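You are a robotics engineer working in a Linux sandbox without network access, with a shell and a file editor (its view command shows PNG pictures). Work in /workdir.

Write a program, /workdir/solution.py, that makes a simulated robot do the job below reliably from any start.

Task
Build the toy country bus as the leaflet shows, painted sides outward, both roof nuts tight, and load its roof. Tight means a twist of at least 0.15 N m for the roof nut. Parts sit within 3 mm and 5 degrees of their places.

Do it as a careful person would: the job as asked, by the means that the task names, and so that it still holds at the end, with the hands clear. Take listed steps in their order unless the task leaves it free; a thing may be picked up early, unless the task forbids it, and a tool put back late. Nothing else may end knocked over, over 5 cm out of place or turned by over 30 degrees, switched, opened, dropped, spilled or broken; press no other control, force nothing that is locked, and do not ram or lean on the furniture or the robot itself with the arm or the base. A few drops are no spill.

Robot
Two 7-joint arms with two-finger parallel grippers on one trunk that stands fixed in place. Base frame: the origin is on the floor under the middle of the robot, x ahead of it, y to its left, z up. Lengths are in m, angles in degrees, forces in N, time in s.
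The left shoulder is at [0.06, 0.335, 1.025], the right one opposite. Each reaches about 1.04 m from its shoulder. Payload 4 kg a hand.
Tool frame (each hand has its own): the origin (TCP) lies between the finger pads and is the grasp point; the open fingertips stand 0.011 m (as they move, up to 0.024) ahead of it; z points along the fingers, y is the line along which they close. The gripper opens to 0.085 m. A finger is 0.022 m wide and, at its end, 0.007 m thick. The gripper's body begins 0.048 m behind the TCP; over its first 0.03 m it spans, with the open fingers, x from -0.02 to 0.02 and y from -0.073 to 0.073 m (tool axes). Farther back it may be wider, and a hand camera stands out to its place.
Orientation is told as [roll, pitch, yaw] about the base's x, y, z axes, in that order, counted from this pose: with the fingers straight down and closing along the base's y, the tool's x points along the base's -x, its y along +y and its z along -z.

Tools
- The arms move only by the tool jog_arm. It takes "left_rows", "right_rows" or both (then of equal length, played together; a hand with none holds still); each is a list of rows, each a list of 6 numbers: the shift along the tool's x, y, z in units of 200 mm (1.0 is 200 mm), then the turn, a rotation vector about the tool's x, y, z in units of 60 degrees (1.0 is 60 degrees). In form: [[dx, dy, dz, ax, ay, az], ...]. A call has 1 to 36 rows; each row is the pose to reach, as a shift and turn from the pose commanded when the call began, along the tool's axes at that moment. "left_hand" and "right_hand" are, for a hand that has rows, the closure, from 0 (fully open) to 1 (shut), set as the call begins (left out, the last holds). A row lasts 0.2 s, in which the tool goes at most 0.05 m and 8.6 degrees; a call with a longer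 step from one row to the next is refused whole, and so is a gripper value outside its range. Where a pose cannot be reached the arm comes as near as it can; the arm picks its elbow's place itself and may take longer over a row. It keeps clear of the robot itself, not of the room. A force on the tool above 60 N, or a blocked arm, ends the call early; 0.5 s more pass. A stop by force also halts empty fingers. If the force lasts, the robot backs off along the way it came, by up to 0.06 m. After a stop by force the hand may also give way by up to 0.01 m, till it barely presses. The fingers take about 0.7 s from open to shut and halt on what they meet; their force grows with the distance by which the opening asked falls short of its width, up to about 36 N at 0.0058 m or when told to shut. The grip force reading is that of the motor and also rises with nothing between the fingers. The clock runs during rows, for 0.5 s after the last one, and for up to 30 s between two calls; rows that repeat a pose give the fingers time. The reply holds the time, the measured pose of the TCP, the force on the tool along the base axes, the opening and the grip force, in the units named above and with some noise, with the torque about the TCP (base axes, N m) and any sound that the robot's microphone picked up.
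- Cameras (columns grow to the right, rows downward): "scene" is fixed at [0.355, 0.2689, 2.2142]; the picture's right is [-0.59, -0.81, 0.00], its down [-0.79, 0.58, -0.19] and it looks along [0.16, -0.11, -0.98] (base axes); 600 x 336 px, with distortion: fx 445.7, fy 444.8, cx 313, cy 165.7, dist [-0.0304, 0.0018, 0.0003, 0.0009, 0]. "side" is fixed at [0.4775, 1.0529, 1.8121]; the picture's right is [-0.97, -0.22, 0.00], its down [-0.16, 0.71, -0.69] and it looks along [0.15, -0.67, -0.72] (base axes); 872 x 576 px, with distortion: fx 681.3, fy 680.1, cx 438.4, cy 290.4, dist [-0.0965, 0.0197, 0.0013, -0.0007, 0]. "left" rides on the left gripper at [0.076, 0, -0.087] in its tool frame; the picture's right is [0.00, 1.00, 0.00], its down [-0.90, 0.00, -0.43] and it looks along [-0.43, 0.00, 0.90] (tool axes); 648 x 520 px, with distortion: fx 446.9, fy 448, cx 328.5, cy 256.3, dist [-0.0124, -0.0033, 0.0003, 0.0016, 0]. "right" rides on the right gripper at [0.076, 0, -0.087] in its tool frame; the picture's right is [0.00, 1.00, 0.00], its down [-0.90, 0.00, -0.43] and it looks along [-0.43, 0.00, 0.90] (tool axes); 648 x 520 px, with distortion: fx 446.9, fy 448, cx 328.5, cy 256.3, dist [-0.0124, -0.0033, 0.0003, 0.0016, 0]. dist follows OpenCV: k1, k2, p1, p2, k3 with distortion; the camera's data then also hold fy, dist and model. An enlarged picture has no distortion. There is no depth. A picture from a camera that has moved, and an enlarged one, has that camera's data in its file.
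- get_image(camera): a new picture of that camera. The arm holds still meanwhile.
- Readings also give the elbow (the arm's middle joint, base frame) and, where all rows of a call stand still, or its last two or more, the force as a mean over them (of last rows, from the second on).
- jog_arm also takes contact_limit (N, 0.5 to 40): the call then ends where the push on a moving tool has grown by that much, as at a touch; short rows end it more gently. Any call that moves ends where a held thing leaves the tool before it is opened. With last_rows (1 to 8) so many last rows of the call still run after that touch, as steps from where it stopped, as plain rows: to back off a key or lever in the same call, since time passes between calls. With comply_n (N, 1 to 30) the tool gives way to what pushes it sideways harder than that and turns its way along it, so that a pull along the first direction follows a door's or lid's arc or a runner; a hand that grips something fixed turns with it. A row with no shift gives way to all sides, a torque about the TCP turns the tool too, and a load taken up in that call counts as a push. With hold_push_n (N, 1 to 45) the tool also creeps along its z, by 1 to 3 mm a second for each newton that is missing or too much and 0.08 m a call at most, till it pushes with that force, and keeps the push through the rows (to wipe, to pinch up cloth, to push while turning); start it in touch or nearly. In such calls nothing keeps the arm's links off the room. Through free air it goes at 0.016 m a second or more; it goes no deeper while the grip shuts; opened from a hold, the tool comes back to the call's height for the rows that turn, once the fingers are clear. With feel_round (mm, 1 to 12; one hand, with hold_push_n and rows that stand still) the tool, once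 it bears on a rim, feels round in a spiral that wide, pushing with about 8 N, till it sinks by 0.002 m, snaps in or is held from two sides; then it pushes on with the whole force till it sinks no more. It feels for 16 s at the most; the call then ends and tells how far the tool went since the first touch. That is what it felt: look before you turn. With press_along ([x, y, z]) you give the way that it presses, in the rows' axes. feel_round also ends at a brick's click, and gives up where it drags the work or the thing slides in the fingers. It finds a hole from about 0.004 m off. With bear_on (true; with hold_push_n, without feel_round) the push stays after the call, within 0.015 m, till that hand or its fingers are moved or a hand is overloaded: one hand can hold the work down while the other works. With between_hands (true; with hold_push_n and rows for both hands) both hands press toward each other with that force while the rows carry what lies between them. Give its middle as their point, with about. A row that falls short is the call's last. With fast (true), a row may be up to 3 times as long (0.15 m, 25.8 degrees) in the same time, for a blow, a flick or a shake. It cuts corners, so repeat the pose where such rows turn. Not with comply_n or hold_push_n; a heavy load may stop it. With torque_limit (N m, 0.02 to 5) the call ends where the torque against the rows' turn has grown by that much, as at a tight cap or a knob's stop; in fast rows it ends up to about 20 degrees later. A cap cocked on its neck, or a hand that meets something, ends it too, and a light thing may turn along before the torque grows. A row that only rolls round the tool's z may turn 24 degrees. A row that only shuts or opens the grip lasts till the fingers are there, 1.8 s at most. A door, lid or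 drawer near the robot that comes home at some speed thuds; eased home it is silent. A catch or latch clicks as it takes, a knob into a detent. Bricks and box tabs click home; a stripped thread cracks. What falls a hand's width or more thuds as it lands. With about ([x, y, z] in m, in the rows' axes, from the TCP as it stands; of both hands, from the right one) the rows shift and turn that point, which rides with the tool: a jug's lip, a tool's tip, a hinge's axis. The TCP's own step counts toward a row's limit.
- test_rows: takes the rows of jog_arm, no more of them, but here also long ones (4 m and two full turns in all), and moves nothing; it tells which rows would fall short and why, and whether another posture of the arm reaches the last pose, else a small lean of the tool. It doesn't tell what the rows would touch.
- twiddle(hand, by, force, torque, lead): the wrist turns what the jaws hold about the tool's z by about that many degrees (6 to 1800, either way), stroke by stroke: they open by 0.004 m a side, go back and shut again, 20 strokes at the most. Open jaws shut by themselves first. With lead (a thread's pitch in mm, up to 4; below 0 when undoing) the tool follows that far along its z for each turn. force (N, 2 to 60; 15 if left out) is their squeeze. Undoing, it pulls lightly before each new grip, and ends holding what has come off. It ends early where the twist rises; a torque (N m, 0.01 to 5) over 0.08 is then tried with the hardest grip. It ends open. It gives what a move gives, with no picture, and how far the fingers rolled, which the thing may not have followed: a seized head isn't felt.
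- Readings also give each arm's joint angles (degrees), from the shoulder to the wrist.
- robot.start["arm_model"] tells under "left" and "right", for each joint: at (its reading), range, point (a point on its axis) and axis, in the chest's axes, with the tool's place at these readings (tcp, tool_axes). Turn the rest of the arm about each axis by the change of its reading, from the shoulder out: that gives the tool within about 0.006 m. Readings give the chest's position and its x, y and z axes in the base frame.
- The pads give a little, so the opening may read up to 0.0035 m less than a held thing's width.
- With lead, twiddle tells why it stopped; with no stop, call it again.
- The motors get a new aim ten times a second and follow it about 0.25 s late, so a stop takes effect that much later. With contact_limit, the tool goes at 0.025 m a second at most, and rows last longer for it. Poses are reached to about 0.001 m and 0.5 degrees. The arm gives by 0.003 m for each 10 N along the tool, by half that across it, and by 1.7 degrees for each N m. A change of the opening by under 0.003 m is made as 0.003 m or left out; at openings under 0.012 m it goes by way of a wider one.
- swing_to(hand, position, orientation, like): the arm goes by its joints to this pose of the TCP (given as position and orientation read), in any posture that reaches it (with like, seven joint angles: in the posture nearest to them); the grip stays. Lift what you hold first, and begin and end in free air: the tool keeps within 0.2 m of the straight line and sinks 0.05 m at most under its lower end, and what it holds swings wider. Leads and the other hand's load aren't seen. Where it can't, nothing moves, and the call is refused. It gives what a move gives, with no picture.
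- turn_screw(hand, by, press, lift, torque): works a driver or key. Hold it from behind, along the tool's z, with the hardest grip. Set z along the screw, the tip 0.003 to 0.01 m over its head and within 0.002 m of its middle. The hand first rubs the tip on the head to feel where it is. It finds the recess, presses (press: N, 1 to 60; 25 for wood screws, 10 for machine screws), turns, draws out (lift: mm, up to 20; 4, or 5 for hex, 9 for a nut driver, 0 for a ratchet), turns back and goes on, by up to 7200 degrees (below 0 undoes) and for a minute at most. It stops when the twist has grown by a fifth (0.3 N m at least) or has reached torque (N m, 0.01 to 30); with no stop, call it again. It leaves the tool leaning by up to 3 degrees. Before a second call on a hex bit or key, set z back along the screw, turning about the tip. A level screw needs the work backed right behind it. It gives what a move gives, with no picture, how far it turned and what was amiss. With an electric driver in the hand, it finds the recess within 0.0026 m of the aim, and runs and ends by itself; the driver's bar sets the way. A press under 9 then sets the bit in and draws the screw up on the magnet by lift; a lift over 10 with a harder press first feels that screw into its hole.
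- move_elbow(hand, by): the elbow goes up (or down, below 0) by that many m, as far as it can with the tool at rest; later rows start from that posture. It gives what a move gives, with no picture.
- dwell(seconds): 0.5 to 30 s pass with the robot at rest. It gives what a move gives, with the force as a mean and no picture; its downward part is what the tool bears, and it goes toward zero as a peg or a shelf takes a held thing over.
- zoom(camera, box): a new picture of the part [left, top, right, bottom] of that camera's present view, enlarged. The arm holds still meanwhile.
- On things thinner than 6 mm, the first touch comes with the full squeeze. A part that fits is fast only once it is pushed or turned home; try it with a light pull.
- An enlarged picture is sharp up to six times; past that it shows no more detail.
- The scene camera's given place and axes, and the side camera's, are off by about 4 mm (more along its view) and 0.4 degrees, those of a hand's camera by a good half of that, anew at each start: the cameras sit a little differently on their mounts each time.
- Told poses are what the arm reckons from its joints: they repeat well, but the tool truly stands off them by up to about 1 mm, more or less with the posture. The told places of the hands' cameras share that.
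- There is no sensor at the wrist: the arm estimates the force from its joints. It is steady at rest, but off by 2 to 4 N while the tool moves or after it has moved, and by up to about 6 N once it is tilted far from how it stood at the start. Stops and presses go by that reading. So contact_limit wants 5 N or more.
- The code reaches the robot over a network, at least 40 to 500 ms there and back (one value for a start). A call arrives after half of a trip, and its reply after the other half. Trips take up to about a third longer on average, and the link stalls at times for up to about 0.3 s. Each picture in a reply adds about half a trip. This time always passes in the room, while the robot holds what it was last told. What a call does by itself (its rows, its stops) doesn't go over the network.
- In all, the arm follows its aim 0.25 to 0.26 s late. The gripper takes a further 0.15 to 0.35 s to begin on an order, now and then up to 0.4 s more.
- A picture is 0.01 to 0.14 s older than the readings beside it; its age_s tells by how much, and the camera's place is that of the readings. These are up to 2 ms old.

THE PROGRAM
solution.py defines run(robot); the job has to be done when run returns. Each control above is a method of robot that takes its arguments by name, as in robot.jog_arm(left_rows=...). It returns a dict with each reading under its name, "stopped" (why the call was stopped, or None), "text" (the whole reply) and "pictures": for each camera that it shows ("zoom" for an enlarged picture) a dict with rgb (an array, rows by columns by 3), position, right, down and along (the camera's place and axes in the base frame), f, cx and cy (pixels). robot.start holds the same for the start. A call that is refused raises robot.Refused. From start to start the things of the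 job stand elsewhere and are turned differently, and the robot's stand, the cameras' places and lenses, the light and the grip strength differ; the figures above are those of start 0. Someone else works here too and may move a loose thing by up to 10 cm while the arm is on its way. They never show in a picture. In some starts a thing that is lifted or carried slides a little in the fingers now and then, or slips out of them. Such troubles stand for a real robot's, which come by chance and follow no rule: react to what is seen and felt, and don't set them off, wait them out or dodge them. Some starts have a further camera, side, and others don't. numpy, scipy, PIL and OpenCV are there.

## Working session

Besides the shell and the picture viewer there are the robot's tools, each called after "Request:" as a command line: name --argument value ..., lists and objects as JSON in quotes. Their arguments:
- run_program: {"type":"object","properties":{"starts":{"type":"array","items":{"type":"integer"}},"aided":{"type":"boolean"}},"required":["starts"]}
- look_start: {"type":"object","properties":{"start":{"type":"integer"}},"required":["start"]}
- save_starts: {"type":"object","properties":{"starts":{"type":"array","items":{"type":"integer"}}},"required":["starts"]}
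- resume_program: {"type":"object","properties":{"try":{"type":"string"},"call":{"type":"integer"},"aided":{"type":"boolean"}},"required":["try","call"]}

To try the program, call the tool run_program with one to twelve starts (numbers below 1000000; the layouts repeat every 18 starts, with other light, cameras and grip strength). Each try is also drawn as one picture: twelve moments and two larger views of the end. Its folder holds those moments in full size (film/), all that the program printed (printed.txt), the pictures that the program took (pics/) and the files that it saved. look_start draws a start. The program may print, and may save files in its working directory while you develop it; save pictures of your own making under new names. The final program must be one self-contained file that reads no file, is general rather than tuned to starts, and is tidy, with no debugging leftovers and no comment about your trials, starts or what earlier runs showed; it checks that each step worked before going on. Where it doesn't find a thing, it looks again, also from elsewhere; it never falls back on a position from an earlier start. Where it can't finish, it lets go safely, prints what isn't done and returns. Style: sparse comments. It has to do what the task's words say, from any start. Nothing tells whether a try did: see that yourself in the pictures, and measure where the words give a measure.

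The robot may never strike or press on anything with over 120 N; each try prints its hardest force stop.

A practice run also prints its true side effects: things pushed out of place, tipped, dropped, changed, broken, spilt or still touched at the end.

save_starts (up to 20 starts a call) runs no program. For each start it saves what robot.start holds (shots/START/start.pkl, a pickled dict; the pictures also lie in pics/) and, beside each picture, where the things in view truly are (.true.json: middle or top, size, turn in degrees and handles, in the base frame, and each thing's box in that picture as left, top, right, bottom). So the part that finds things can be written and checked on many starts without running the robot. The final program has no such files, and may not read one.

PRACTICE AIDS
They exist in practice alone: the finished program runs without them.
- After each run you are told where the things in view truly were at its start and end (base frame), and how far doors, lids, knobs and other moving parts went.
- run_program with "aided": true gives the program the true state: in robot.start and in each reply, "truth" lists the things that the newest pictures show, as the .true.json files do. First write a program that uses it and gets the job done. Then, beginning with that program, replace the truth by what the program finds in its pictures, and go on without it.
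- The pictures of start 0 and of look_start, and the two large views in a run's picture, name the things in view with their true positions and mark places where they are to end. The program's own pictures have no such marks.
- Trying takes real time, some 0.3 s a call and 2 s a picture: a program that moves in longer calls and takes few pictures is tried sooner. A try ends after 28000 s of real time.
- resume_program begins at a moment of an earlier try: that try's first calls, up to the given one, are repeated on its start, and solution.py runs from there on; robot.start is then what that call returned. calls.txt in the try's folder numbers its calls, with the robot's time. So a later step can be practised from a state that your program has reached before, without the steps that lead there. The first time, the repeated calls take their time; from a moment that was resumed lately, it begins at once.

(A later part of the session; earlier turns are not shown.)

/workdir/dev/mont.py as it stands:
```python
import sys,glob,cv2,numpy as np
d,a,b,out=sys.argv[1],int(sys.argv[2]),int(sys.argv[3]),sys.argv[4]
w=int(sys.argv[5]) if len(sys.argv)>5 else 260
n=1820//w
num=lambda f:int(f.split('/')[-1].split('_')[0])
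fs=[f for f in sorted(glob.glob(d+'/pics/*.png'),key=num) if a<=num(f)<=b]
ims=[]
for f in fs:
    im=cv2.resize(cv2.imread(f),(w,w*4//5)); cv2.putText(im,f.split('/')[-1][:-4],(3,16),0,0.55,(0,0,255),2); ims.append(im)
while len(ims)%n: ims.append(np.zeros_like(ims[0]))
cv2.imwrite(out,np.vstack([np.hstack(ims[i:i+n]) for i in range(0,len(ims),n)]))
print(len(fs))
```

```bash
cd /workdir; cat src/p7_bench.py
```

```text
# ---------------------------------------------------------------- the table and what is known to be on it

TABLE = frame((0.87, 0.08, 0.74))
SEARCH_ORDER = ['chassis', 'roof', 'leaflet', 'tailboard', 'windscreen', 'bonnet', *(f'{paint} seat' for paint in SEAT_X),
                'board', 'board', 'crest', 'ladder', 'grille', 'sack', 'oranges', 'suitcase', 'nut', 'nut', 'wheel', 'churn']
SURE, PLAIN = 0.68, 0.78
LIKELY, FOUND, CERTAIN = 0.9, 1.45, 2.0
SAG, PLAY, THREAD = 9 * MM, 3.5 * MM, 6 * MM


class Thing:
    """A part. Once it is fitted, base is what it stands on and step is its place in STEPS."""

    def __init__(self, kind):
        self.kind, self.shape = kind, SHAPES[kind]
        self.pose, self.base, self.step = None, None, None
        self.failures = []

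    @property
    def middle(self):
        return apply(self.pose, self.shape.middle)

    @property
    def stands(self):
        return self.pose[2, 2] > 0.9


class Bench:
    """Keeps track of the things and moves the arms among them."""

    def __init__(self, robot):
        self.robot = robot
        self.arms = [Arm(robot, hand) for hand in HANDS]
        self.table = TABLE
        self.things = [Thing(kind) for kind in SEARCH_ORDER]
        self.chassis, self.roof, self.leaflet = self.things[:3]
        self.active, self.assemblies = None, {}

    @property
    def level(self):
        return self.table[2, 3]

    def family(self, thing):
        """The thing and all that is fitted on it."""
        return [thing] + [rider for part in self.things if part.base is thing for rider in self.family(part)]

    def loose(self):
        return [thing for thing in self.things[1:] if not thing.base and thing is not self.leaflet]

    def site(self, step):
        """What the part of a step stands on, and its place there."""
        _, base, (x, y, z, yaw) = STEPS[step]
        return getattr(self, base), upright(x * MM, y * MM, z * MM, yaw)

    def sits(self, thing, step):
        """Whether a part is on the pegs of that step, or a nut on its stud."""
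        base, place = self.site(step)
        above, beside = thing.shape.misfit(thing.pose, base.pose @ place)
        return thing.stands and beside < PLAY and abs(above) < PLAY + THREAD * (thing.kind == 'nut')

    def join(self, thing, step):
        base, place = self.site(step)
        thing.pose, thing.base, thing.step = base.pose @ place, base, step

    def put(self, thing, T):
        """Gives the thing a new pose; all that is joined to it goes along."""
        shift = T @ inv(thing.pose)
        for member in self.family(self.chassis if thing.base else thing):
            member.pose = shift @ member.pose

    def placed(self, without=()):
        return [(t.shape, t.pose) for t in self.things if t.pose is not None and t not in without]

    def relief(self, without=()):
        return Relief(self.placed([*without, *(arm.held for arm in self.arms)]), self.table)

    def assembly(self, members):
        """One shape for things that are fitted together, in the frame of the first."""
        key = tuple((member, member.step) for member in members)
        if len(members) == 1:
            return members[0].shape
        if key not in self.assemblies:
            back = inv(members[0].pose)
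            self.assemblies[key] = Shape([solid.moved(back @ t.pose) for t in members for solid in t.shape.solids], 3.0)
        return self.assemblies[key]

    # ------------------------------------------------------------ moving

    def headroom(self, arm, relief, T, opening=None, grade=-1, sag=0.0):
        """How far the hand, with what it holds, must rise from the pose to stand clear."""
        lift = max(hand_lift(relief, width, T[:3, :3], T[None, :3, 3], grade % len(MARGINS))[0]
                   for width in {arm.width, opening or arm.width})
        return max(lift, relief.lift(apply(T @ arm.grip, arm.held.shape.cloud), grade) + sag) if arm.held else lift

    def move(self, arm, goal, opening=None, **options):
        """A straight move in free air."""
        stopped = arm.glide(goal, opening, **options)
        if stopped and stopped != 'out of reach':
            raise Trouble(f'the {arm.hand} arm was stopped: {stopped}')
        if arm.held and not arm.grips():
            raise Trouble(f'the {arm.held.kind} left the hand')
        arm.settle()

    def travel(self, arm, goal, opening=None):
        """Up, across and down to the goal, which the hand must be able to reach from above."""
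        if self.active not in (None, arm):
            self.park(self.active)
        self.active = arm
        relief, start = self.relief(), arm.tool
        way = [arm.within(T) for T in [start] + arm.line(arm.aim, goal, 12 * MM)]
        height = max(T[2, 3] + self.headroom(arm, relief, T, opening, sag=SAG) for T in way)
        if height > start[2, 3] + MM:
            self.move(arm, raised(arm.aim @ arm.bias, height - start[2, 3]))
        self.move(arm, raised(goal, max(0, height - goal[2, 3])), opening)
        if height > goal[2, 3] + 0.2 * MM:
            self.move(arm, goal, step=30 * MM)

    def park(self, arm):
        self.active = None
        self.travel(arm, tool_pose((0.42, 0.55 * arm.side, 1.03), 180, (0, -15)))
        self.active = None

    # ------------------------------------------------------------ looking

    def view_from(self, eye, target, arms=None):
        """A picture by whichever open hand gets there most easily."""
        poses = {arm: arm.viewpoint(eye, target) for arm in arms or self.arms}
        arm = max(poses, key=lambda a: min(a.slack(poses[a]), 30 * MM) + 5 * MM * (a is self.active))
        goal = arm.within(poses[arm])
        self.travel(arm, raised(goal, max(0, self.headroom(arm, self.relief(), goal, WIDE))), WIDE)
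        return arm, arm.picture()

    def look_at(self, target, offsets, arms=None):
        eyes = (np.minimum(target + offset, (0.82, 1, 2)) for offset in offsets)
        return [arm.view(picture) for arm, picture in (self.view_from(eye, target, arms) for eye in eyes)]

    def look_round(self, target, distance):
        return self.look_at(target, distance * unit([(0, 0.5, 1), (0.2, 0, 1), (-0.6, 0, 1), (0, -0.5, 1)]))

    def overview(self, shift=0.0):
        """Views of the whole table from above and from its near side."""
        x = self.table[0, 3] - 0.16 + shift
        views = []
        for arm, rows in zip(self.arms, ((0.1, 0.3, 0.5), (0.0, -0.17, -0.34))):
            stations = [((0.43, rows[0] + 0.1 * arm.side, self.level + 0.36), (x + 0.07, rows[0], self.level))]
            stations += [((x, y + shift, self.level + 0.41), (x, y + shift, self.level)) for y in rows]
            pictures = [self.view_from(eye, target, [arm])[1] for eye, target in stations]
            arm.calibrate(pictures)
            views += [arm.view(picture) for picture in pictures]
        return views

    def sights(self, views, without):
        sights = [Colours(view, self.table) for view in views]
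        for sight in sights:
            sight.expect(self.placed(without))
        return sights

    def survey(self):
        """Finds the table and everything on it."""
        for shift in (0.0, -0.05, 0.03):
            views = self.overview(shift)
            self.table = fit(SHAPES['table'], TABLE, views, np.r_[10 * MM, 10 * MM, 0.1 * MM, np.radians([0.01, 0.01, 1])]).pose
            self.park(self.active)
            scene = View(self.robot.get_image(camera='scene')['pictures']['scene'])
            sights = [Colours(view, self.table) for view in views + [scene]]
            for thing in sorted(self.things, key=lambda t: t.pose is None):
                if thing.pose is None:
                    found = (search(sights, thing.shape, self.table, self.placed(), range(-135, -44, 5)) if thing is self.leaflet
                             else search(sights[:-1], thing.shape, self.table, self.placed()))
                    thing.pose = found[0][1] if found and found[0][0] > FOUND else None
                for sight in sights if thing.pose is not None else ():
                    sight.open &= ~silhouette(sight.view, thing.shape, thing.pose, LEAFLET_FRINGE if thing is self.leaflet else 1)
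            missing = [thing.kind for thing in self.things if thing.pose is None and thing is not self.leaflet]
            if not missing:
                break
        else:
            raise Trouble(f'these were not found: {", ".join(missing)}')
        for thing in self.loose():
            self.confirm(thing, *views)
            self.orient(thing, views)
            if thing.kind in ALIKE_BOTH_WAYS and thing.pose[:3, 0] @ self.chassis.pose[:3, 0] < 0:
                thing.pose = thing.pose @ turn('z', 180)

    def look_across(self, thing):
        across = thing.pose[:3, int(thing.kind == 'board')]
        return self.look_at(thing.middle, [0.24 * UP + side * 0.13 * across for side in (1, -1)])

    def orient(self, thing, views):
        """Tells a standing part's front from its back by its mark."""
        if thing.shape.mark and thing.stands:
            score = mark_score(self.sights(views, [thing]), thing.shape, thing.pose)
            if abs(score) < 0.7:
                score += 2 * mark_score(self.sights(self.look_across(thing), [thing]), thing.shape, thing.pose)
            if score < -0.3:
                thing.pose = thing.pose @ turn('z', 180)

    def reorient(self, thing, views):
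        """Like orient, for a part that may have tumbled and have its holes on top."""
        self.orient(thing, views)
        if thing.kind in HOLES and thing.stands and hole_shade(views, thing.shape, thing.pose, HOLES[thing.kind]) < 0.65:
            middle = frame(thing.shape.middle)
            thing.pose = thing.pose @ middle @ turn('y' if thing.kind == 'board' else 'x', 180) @ inv(middle)

    def refit(self, shape, T, views, near, far, without, axes=None, latest=None):
        """A fit with the usual doubt, or where that is clearly better a wide one from the latest pose."""
        others = self.placed(without)
        close = fit(shape, T, views, near, others, axes)
        wide = fit(shape, T if latest is None else latest, views, far, others, axes)
        gain = wide.extent * (wide.quality - 0.6) - close.extent * (close.quality - 0.6)
        if wide.quality > close.quality + 0.05 and gain > 0.06 * close.extent + 5:
            return fit(shape, wide.pose, views, near, others, axes)
        return close

    def confirm(self, thing, *views):
        """Corrects the pose of a thing, and of what is fitted on it. False if it isn't there."""
        members = self.family(thing)
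        shape = self.assembly(members)
        askew = thing in self.loose() and shape.offset(thing.pose, shape.laid(thing.pose, self.level)) > PLAY
        near, far = (np.r_[mm * MM, mm * MM, 0.8 * MM, np.radians([1.0 if askew else 0.15] * 2),
                           min(mm * MM / shape.radius, np.radians(degrees))] for mm, degrees in ((1.5, 1.5), (8, 8)))
        T, quality, _ = self.refit(shape, thing.pose, views, near, far, members)
        if quality > SURE:
            self.put(thing, fit_ends(shape, T, views, near, self.placed(members)) if thing.kind == 'board' else T)
        return quality > SURE

    def confirm_held(self, arm, view):
        """Corrects where the held part sits in the fingers. False if it isn't seen there."""
        thing = arm.held
        sag, closing = 2.0 if thing is self.roof else 0.3, view.tool[:3, 1]
        level = unit(np.cross(closing, UP))
        axes = np.c_[level, closing, np.cross(level, closing)]
        near, far = (np.r_[along * MM, 0.3 * MM, down * MM, np.radians([sag, degrees, 0.3])]
                     for along, down, degrees in ((1, 1, 0.7), (3, 6, 5)))
        pads = frame((0, 0, fingertip(arm.span) - 8 * MM))
        for swings in ([0], range(-96, 97, 12)):
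            guesses = (view.tool @ pads @ turn('y', swing) @ inv(pads) @ arm.grip for swing in swings)
            fits = [self.refit(thing.shape, view.tool @ arm.first_grip, [view], near, far, [thing], axes, T) for T in guesses]
            T, quality, _ = max(fits, key=lambda found: (found.quality - SURE) * found.extent)
            if quality > SURE:
                arm.grip = inv(view.tool) @ T
                break
        thing.pose = view.tool @ arm.grip
        return quality > SURE

    def refind(self, thing, views):
        """Searches for a part that isn't where it was: in these views, then on the whole table."""
        shape, last, others = thing.shape, thing.pose, self.placed([thing])
        best, pose, proof = LIKELY, last, None
        for everywhere in (False, True):
            views = views + self.overview() if everywhere else views
            sights = self.sights(views, [thing])
            places = [*blobs(sights, shape, self.relief([thing]), self.table),
                      *(apply(T, shape.middle) for _, T in search(sights, shape, self.table, others)[:1])]
            places = [place for place in places if any(np.linalg.norm(place - arm.shoulder) < 1.0 for arm in self.arms)]
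            for merit, thing.pose in search_freely(sights, shape, places, self.table, others, last)[:3]:
                if merit > LIKELY and best < min(merit + 0.3, CERTAIN):
                    close = self.look_round(thing.middle, 0.15 + shape.radius)
                    merit, T = search_freely(self.sights(close, [thing]), shape, [thing.middle], self.table, others, thing.pose)[0]
                    if merit > best and (merit > FOUND or fit(shape, T, close, spread(0.5, 0.5), others).quality > PLAIN):
                        best, pose, proof = merit, T, close
            thing.pose = pose
            if best > CERTAIN:
                break
        if not proof:
            raise Trouble(f'the {thing.kind} was not found')
        self.confirm(self.chassis, *proof)
        self.confirm(thing, *proof)
        self.reorient(thing, proof)

    def refind_bus(self):
        """Searches round about the bus's last place."""
        views, bus, last = self.overview(), self.family(self.chassis), self.chassis.pose
        sights, T = self.sights(views, bus), last
        for step, yaws in ((25, range(-45, 46, 9)), (8, range(-12, 13, 4)), (3, range(-4, 5, 2))):
            T = sweep(sights, self.assembly(bus), T, step * MM, yaws, None)[0][2]
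        self.put(self.chassis, T)
        if not self.confirm(self.chassis, *views):
            self.put(self.chassis, last)
            raise Trouble('the bus was not found')

    def has_moved(self, thing, views):
        members = self.family(thing)
        shape = self.assembly(members)
        T, quality, extent = fit(shape, thing.pose, views, spread(1, 1), self.placed(members))
        return extent > 60 and (quality < SURE or bool(thing.base) and shape.offset(T, thing.pose) > 5 * MM)

    def review(self, focus):
        """Looks again at a thing and at all that is near it, and searches for what has moved."""
        views = self.look_round(focus.middle, 0.38)
        if not self.confirm(self.chassis, *views) and self.has_moved(self.chassis, views):
            self.refind_bus()
        others = [t for t in self.loose() if t is not focus]
        if focus in self.loose():
            self.refind(focus, views)
        others += [t for t in self.things if t.base and self.family(t) == [t] and not (self.roof.base and t.step in LOCKED_IN)]
        for thing in (t for t in others if self.has_moved(t, views)):
            step, thing.base, thing.step = thing.step, None, None
            with contextlib.suppress(Trouble):
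                self.refind(thing, views)
            if step is not None and self.sits(thing, step):
                self.join(thing, step)
```

```bash
cd /workdir; python dev/mont.py runs/045_start534 505 585 /tmp/m534.png 450; cat dev/hook.py; cat dev/e8.py; cat dev/rp.py; sed -n 1,60p dev/e18.py
```

```text
21


# ---- development hooks
import pickle, time, os, traceback
LOG=None; JOINTS=False
def log(*a):
    LOG.write(' '.join(str(x) for x in a)+'\n'); LOG.flush()
class Counted:
    def __init__(s,r,n=0): s.r=r; s.n=n; s.start=r.start; s.t=0; s.last=r.start
    def __getattr__(s,k):
        f=getattr(s.r,k)
        if not callable(f) or isinstance(f,type): return f
        def g(**kw):
            s.n+=1; rep=f(**kw); s.t=rep.get('t',s.t); s.last=rep
            if rep.get('stopped') or k not in('jog_arm','get_image') or 'sound' in rep['text'] or 'reach' in rep['text']:
                log(f'   #{s.n} {k} |',' / '.join(l for l in rep['text'].split('\n') if not l.startswith(('left_','right_','chest','t:','left joints allow','right joints allow')))[:260].replace('the force on the tool changed by as much as was asked; the commanded pose now lies on the row\'s line, as far along as the tool got','TOUCH'),[np.round(rep[h+'_ft_force'],1).tolist() for h in HANDS if h+'_rows' in kw or kw.get('hand')==h])
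            for h in HANDS:
                if k!='get_image' and (h+'_rows' in kw or kw.get('hand')==h) and (JOINTS or rep[h+'_joint angles'][5]<30 or rep[h+'_elbow'][2]<1.15):
                    log(f'     #{s.n} J {h}',np.round(rep[h+'_joint angles']).astype(int).tolist(),'elbow',np.round(rep[h+'_elbow'],2).tolist(),np.round(rep[h+'_position'],2).tolist(),np.round(rep[h+'_orientation']).astype(int).tolist())
            return rep
        return g
def f3(v): return '('+' '.join('%.1f'%x for x in v)+')'
def delta(A,B):
    return f3((B-A)[:3,3]/MM)+f3(np.degrees(Rotation.from_matrix(B[:3,:3]@A[:3,:3].T).as_rotvec()))
def overlay(view, items, others=()):
    im=view.rgb[:,:,::-1].copy()
    for shape,T in items:
        p,a,w=shape.outline(apply(inv(T),view.eye)); P=apply(T,p); P=P[view.sees(P,others)]
        for u,v in view.project(P): cv2.circle(im,(int(u*16),int(v*16)),14,(255,0,255),-1,cv2.LINE_AA,4)
    return im
def spy(cls,name,before=None,after=None):
    f=getattr(cls,name)
    def g(s,*a,**k):
        if before: before(s,*a,**k)
        r=f(s,*a,**k)
        if after: after(s,r,*a,**k)
        return r
    setattr(cls,name,g)
def _refit(s,r,shape,T,views,near,far,without,axes=None,latest=None):
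    n=s.robot.n; kind=without[0].kind; m=frame(shape.middle)
    log(f'   #{n} fit {kind}{" held" if axes is not None else ""} q{r[1]:.2f}',delta(T@m,r[0]@m),f'e{r[2]:.0f}')
    os.makedirs('fits',exist_ok=True); cv2.imwrite(f'fits/{n:04d}_{kind.replace(" ","")}.jpg',overlay(views[-1],[(shape,r[0])],s.placed(without)))
spy(Bench,'refit',after=_refit)
def _take(s,thing,p):
    a=p.arm; st=p.start@p.grasp; g=p.goal@p.grasp
    log(f' #{s.robot.n} t{s.robot.t:.0f} take {thing.kind} m{p.merit:.1f} {a.hand} w{p.width/MM:.0f} o{p.opening/MM:.0f} at {f3(p.grasp[:3,3]/MM)} yaw {a.attitude(st)[0]:.0f}>{a.attitude(g)[0]:.0f} lean {f3(a.attitude(st)[1])} ease {a.ease(st)/MM:.0f} {a.ease(g)/MM:.0f} from {f3(p.start[:2,3]/MM)} to {f3(p.goal[:2,3]/MM)}'+('' if min(p.start[2,2],p.goal[2,2])>0.99 else f' up {f2(p.start[2,:3])}>{f2(p.goal[2,:3])} lean2 {f3(a.attitude(g)[1])}'))
spy(Builder,'take',_take,lambda s,r,t,p:log(f'   #{s.robot.n} gripped {p.arm.width/MM:.1f}',delta(inv(p.grasp),p.arm.grip)))
_misfit=Shape.misfit
def _mf(*a):
    r=_misfit(*a); import sys; n=sys._getframe(1).f_code.co_name
    if n!='sits' or r[1]<0.02: log('     misfit',n,f3(np.array(r)/MM))
    return r
Shape.misfit=_mf
def f2(v): return '('+' '.join('%.2f'%x for x in v)+')'
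spy(Bench,'refind',lambda s,t,v:log(f' #{s.robot.n} REFIND {t.kind}'),lambda s,r,t,v:log('  refound',f3(t.middle/MM),f2(t.pose[2,:3]),round(yaw_of(t.pose))))
spy(Bench,'review',lambda s,t:dump(s,'review '+t.kind))
_sf=search_freely
def search_freely(sights,shape,places,level,others,last):
    R=_sf(sights,shape,places,level,others,last); m,T=R[0]; log(f'  free m{m:.2f}',f3(apply(T,shape.middle)/MM),f2(T[2,:3]),round(yaw_of(T)),'next',[f'{x:.2f}'+f3(apply(U,shape.middle)/MM) for x,U in R[1:3]])
    os.makedirs('fits',exist_ok=True); ims=[overlay(s.view,[(shape,T)],others) for s in sights[:4]]
    if len(ims)==4: cv2.imwrite(f'fits/{BENCH[0].robot.n:04d}_free.jpg',cv2.resize(np.vstack([np.hstack(ims[:2]),np.hstack(ims[2:])]),(648,520),interpolation=cv2.INTER_AREA))
    return R
BENCH=[]
_search=search
def search(sights,shape,*a):
    r=_search(sights,shape,*a); log('  search',next((k for k,v in SHAPES.items() if v is shape),'?'),' '.join(f'{m:.2f}{f3(T[:2,3]/MM)}{yaw_of(T):.0f}' for m,T in r[:3])); return r
_ms=mark_score
def mark_score(sights,shape,T):
    r=_ms(sights,shape,T); log('  mark',shape.mark,round(r,2)); return r
_print=print
def print(*a):
    log("PRINT",*a)
    _print(str(a[0])[:110])
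def dump(s,tag):
    idx={id(t):k for k,t in enumerate(s.things)}
    pickle.dump(dict(n=s.robot.n,table=s.table,things=[(t.pose,idx.get(id(t.base))) for t in s.things],steps=[t.step for t in s.things],focus=idx[id(s.focus)],active=s.arms.index(s.active) if s.active else None,
        arms=[(a.aim,a.mount,a.bias,a.readings,idx.get(id(a.held)),a.grip,a.span) for a in s.arms]),open(f'state_{s.robot.n}.pkl','wb'))
    log(f'== #{s.robot.n} t{s.robot.t:.0f} cpu{time.process_time():.0f} {tag}')
def load(s,f):
    d=pickle.load(open(f,'rb')); s.robot.n=d['n']; s.table=d['table']; s.active=None if d['active'] is None else s.arms[d['active']]
    for t,(p,b) in zip(s.things,d['things']): t.pose=p; t.base=None if b is None else s.things[b]
    if 'steps' in d:
        s.focus=s.things[d['focus']]
        for t,k in zip(s.things,d['steps']): t.step=k
    else:
        for t in s.things:
            if t.base: t.step=next(k for k in range(len(STEPS)) if STEPS[k][0]==t.kind and s.sits(t,k))
    s.survey=lambda:None
    for a,(aim,mo,bi,re,h,gr,sp) in zip(s.arms,d['arms']): a.first_grip=gr; a.aim,a.mount,a.bias,a.readings,a.grip,a.span=aim,mo,bi,re,gr,sp; a.held=None if h is None else s.things[h]
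spy(Builder,'do_step',lambda s,k:dump(s,STEPS[k][0]))
def begin(robot,state=None):
    global LOG
    LOG=open('log.txt','w')
    if state:
        st=pickle.load(open('/workdir/shots/0/start.pkl','rb'))
        for k in ('arm_model','chest position'): robot.start.setdefault(k,st[k])
    b=Builder(Counted(robot)); BENCH[:]=[b]
    if state: load(b,state)
    return b
def _held(s,arm,view,tag='held'):
    os.makedirs('held',exist_ok=True)
    pickle.dump(dict(png=cv2.imencode('.png',view.rgb)[1],K=view.K,pose=view.pose,tool=view.tool,width=arm.width,span=arm.span,kind=arm.held.kind,first=arm.first_grip,grip=arm.grip,table=s.table,
        others=[(t.kind,t.pose) for t in s.things if t is not arm.held and t.pose is not None]),open(f'held/{s.robot.n:04d}_{tag}.pkl','wb'))
spy(Bench,'confirm_held',_held)
if os.path.exists('/workdir/dev/REF'): spy(Builder,'take',after=lambda s,r,t,p:t.base or _held(s,p.arm,p.arm.view(p.arm.picture()),'ref'))
_hs=hole_shade
def hole_shade(*a):
    r=_hs(*a); log('  hole shade',round(r,2)); return r
spy(Builder,'shove',lambda s,t:log(f' #{s.robot.n} SHOVE {t.kind}',f3(t.middle/MM)),lambda s,r,t:log(f' #{s.robot.n} shoved',[f3(a.tool[:3,3]/MM) for a in s.arms]))
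def _hm(s,r,t,views):
    mem=s.family(t); sh=s.assembly(mem); T,q,e=fit(sh,t.pose,views,spread(1,1),s.placed(mem)); log(f'  has_moved {t.kind} {"fitted" if t.base else "loose"} q{q:.2f} e{e:.0f} off{sh.offset(T,t.pose)/MM:.1f} {r}')
spy(Bench,'has_moved',after=_hm)
def run(robot):
    b=begin(robot)
    try: b.build()
    except (Trouble,SystemExit) as e: print('END '+repr(e))
    except Exception: log(traceback.format_exc()); print('CRASH')
    b.finish()
# replays recorded re-searches offline:  rp.py part parts  (SRC env picks the source)
import sys,os,re,glob
if os.environ.get('SRC'):
    s=open('lib.py').read().replace('/workdir/src/',os.environ['SRC']+'/'); exec(s)
    exec(open('d1.py').read().replace('from lib import *','').replace("__name__=='__main__'","False"))
else:
    from d1 import *
def cases():
    for f in sorted(glob.glob('/workdir/runs/02[4-8]*/log.txt')+glob.glob('/workdir/runs/03[457]*/log.txt')):
        run=f.split('/')[-2]; seen=set()
        for sec in open(f).read().split('\n== ')[1:]:
            m=re.match(r'#(\d+) t\d+ cpu\d+ review (.*)',sec); r=re.search(r'#(\d+) REFIND (.*)',sec)
            if not(m and r) or r.group(2)!=m.group(2): continue
            first=sec[r.start():].split('has_moved')[0]; fr=re.findall(r'free m(\S+) \((.*?)\) \((.*?)\)',first); rf=re.search(r'refound \((.*?)\) \((.*?)\)',first)
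            key=(m.group(2),tuple(np.round(np.array(fr[0][1].split(),float)/30)))
            if key in seen or (not rf and m.group(2) in seen): continue
            seen|={key,m.group(2)}
            yield run,int(m.group(1)),int(r.group(1)),fr,rf and rf.groups()
def views_of(b,run,call,count):
    ng=sum('get_image' in l for l in open(f'/workdir/runs/{run}/calls.txt').read().split('\n')[:call])
    fs=[f for f in sorted(glob.glob(f'/workdir/runs/{run}/pics/*.png'),key=lambda f:int(os.path.basename(f).split('_')[0])) if not os.path.basename(f).startswith('000')]
    out=[]
    for f in fs[ng-4:ng-4+count]:
        a=b.arms[HANDS.index(os.path.basename(f)[:-4].split('_')[1])]; a.width=0.085; out.append(a.view(loadpic(f)))
    return out
if __name__=='__main__':
  for k,(run,n,call,fr,rf) in enumerate(cases()):
    if k%int(sys.argv[2])!=int(sys.argv[1]) or (len(sys.argv)>3 and not re.search(sys.argv[3],f'{run}_{n}')): continue
    b=bench(f'/workdir/runs/{run}/state_{n}.pkl'); t=b.focus
    if 'steps' not in pk(f'/workdir/runs/{run}/state_{n}.pkl'): continue
    for a in b.arms:
        if a.held: a.held=None
    V=views_of(b,run,call,8); b.confirm(b.chassis,*V[:4]); shape=t.shape; lv=b.table if 'table' in search_freely.__code__.co_varnames[:6] else b.level
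    S,others=b.sights(V[:4],[t]),b.placed([t])
    places=[*blobs(S,shape,b.relief([t]),b.table),*(apply(T,shape.middle) for _,T in search(S,shape,b.table,others)[:1])]
    R=search_freely(S,shape,places,lv,others,t.pose); m1,t.pose=R[0]; p1=t.middle
    m2=0
    if float(fr[0][0])>1: m2,t.pose=search_freely(b.sights(V[4:],[t]),shape,[t.middle],lv,others,t.pose)[0]
    ref=np.array(rf[0].split(),float)*MM if rf else np.zeros(3); up=np.array(rf[1].split(),float) if rf else UP
    print(f'{run} {n} {t.kind:11s} log {[x[0] for x in fr]} now {m1:.2f} {m2:.2f} next {[round(float(x),2) for x,_ in R[1:3]]} off {np.linalg.norm(p1-ref)/MM:.0f} {np.linalg.norm(t.middle-ref)/MM:.0f} up {up@t.pose[2,:3]:.2f} at {f3(t.middle/MM)} q {fit(shape,t.pose,V[4:],spread(.5,.5),others).quality:.2f}',flush=True)

def run(robot):
    b=begin(robot,'/workdir/runs/039_start508/state_412.pkl')
    try: b.build()
    except (Trouble,SystemExit) as e: print('END '+repr(e))
    except Exception: log(traceback.format_exc()); print('CRASH')
    b.finish()
```

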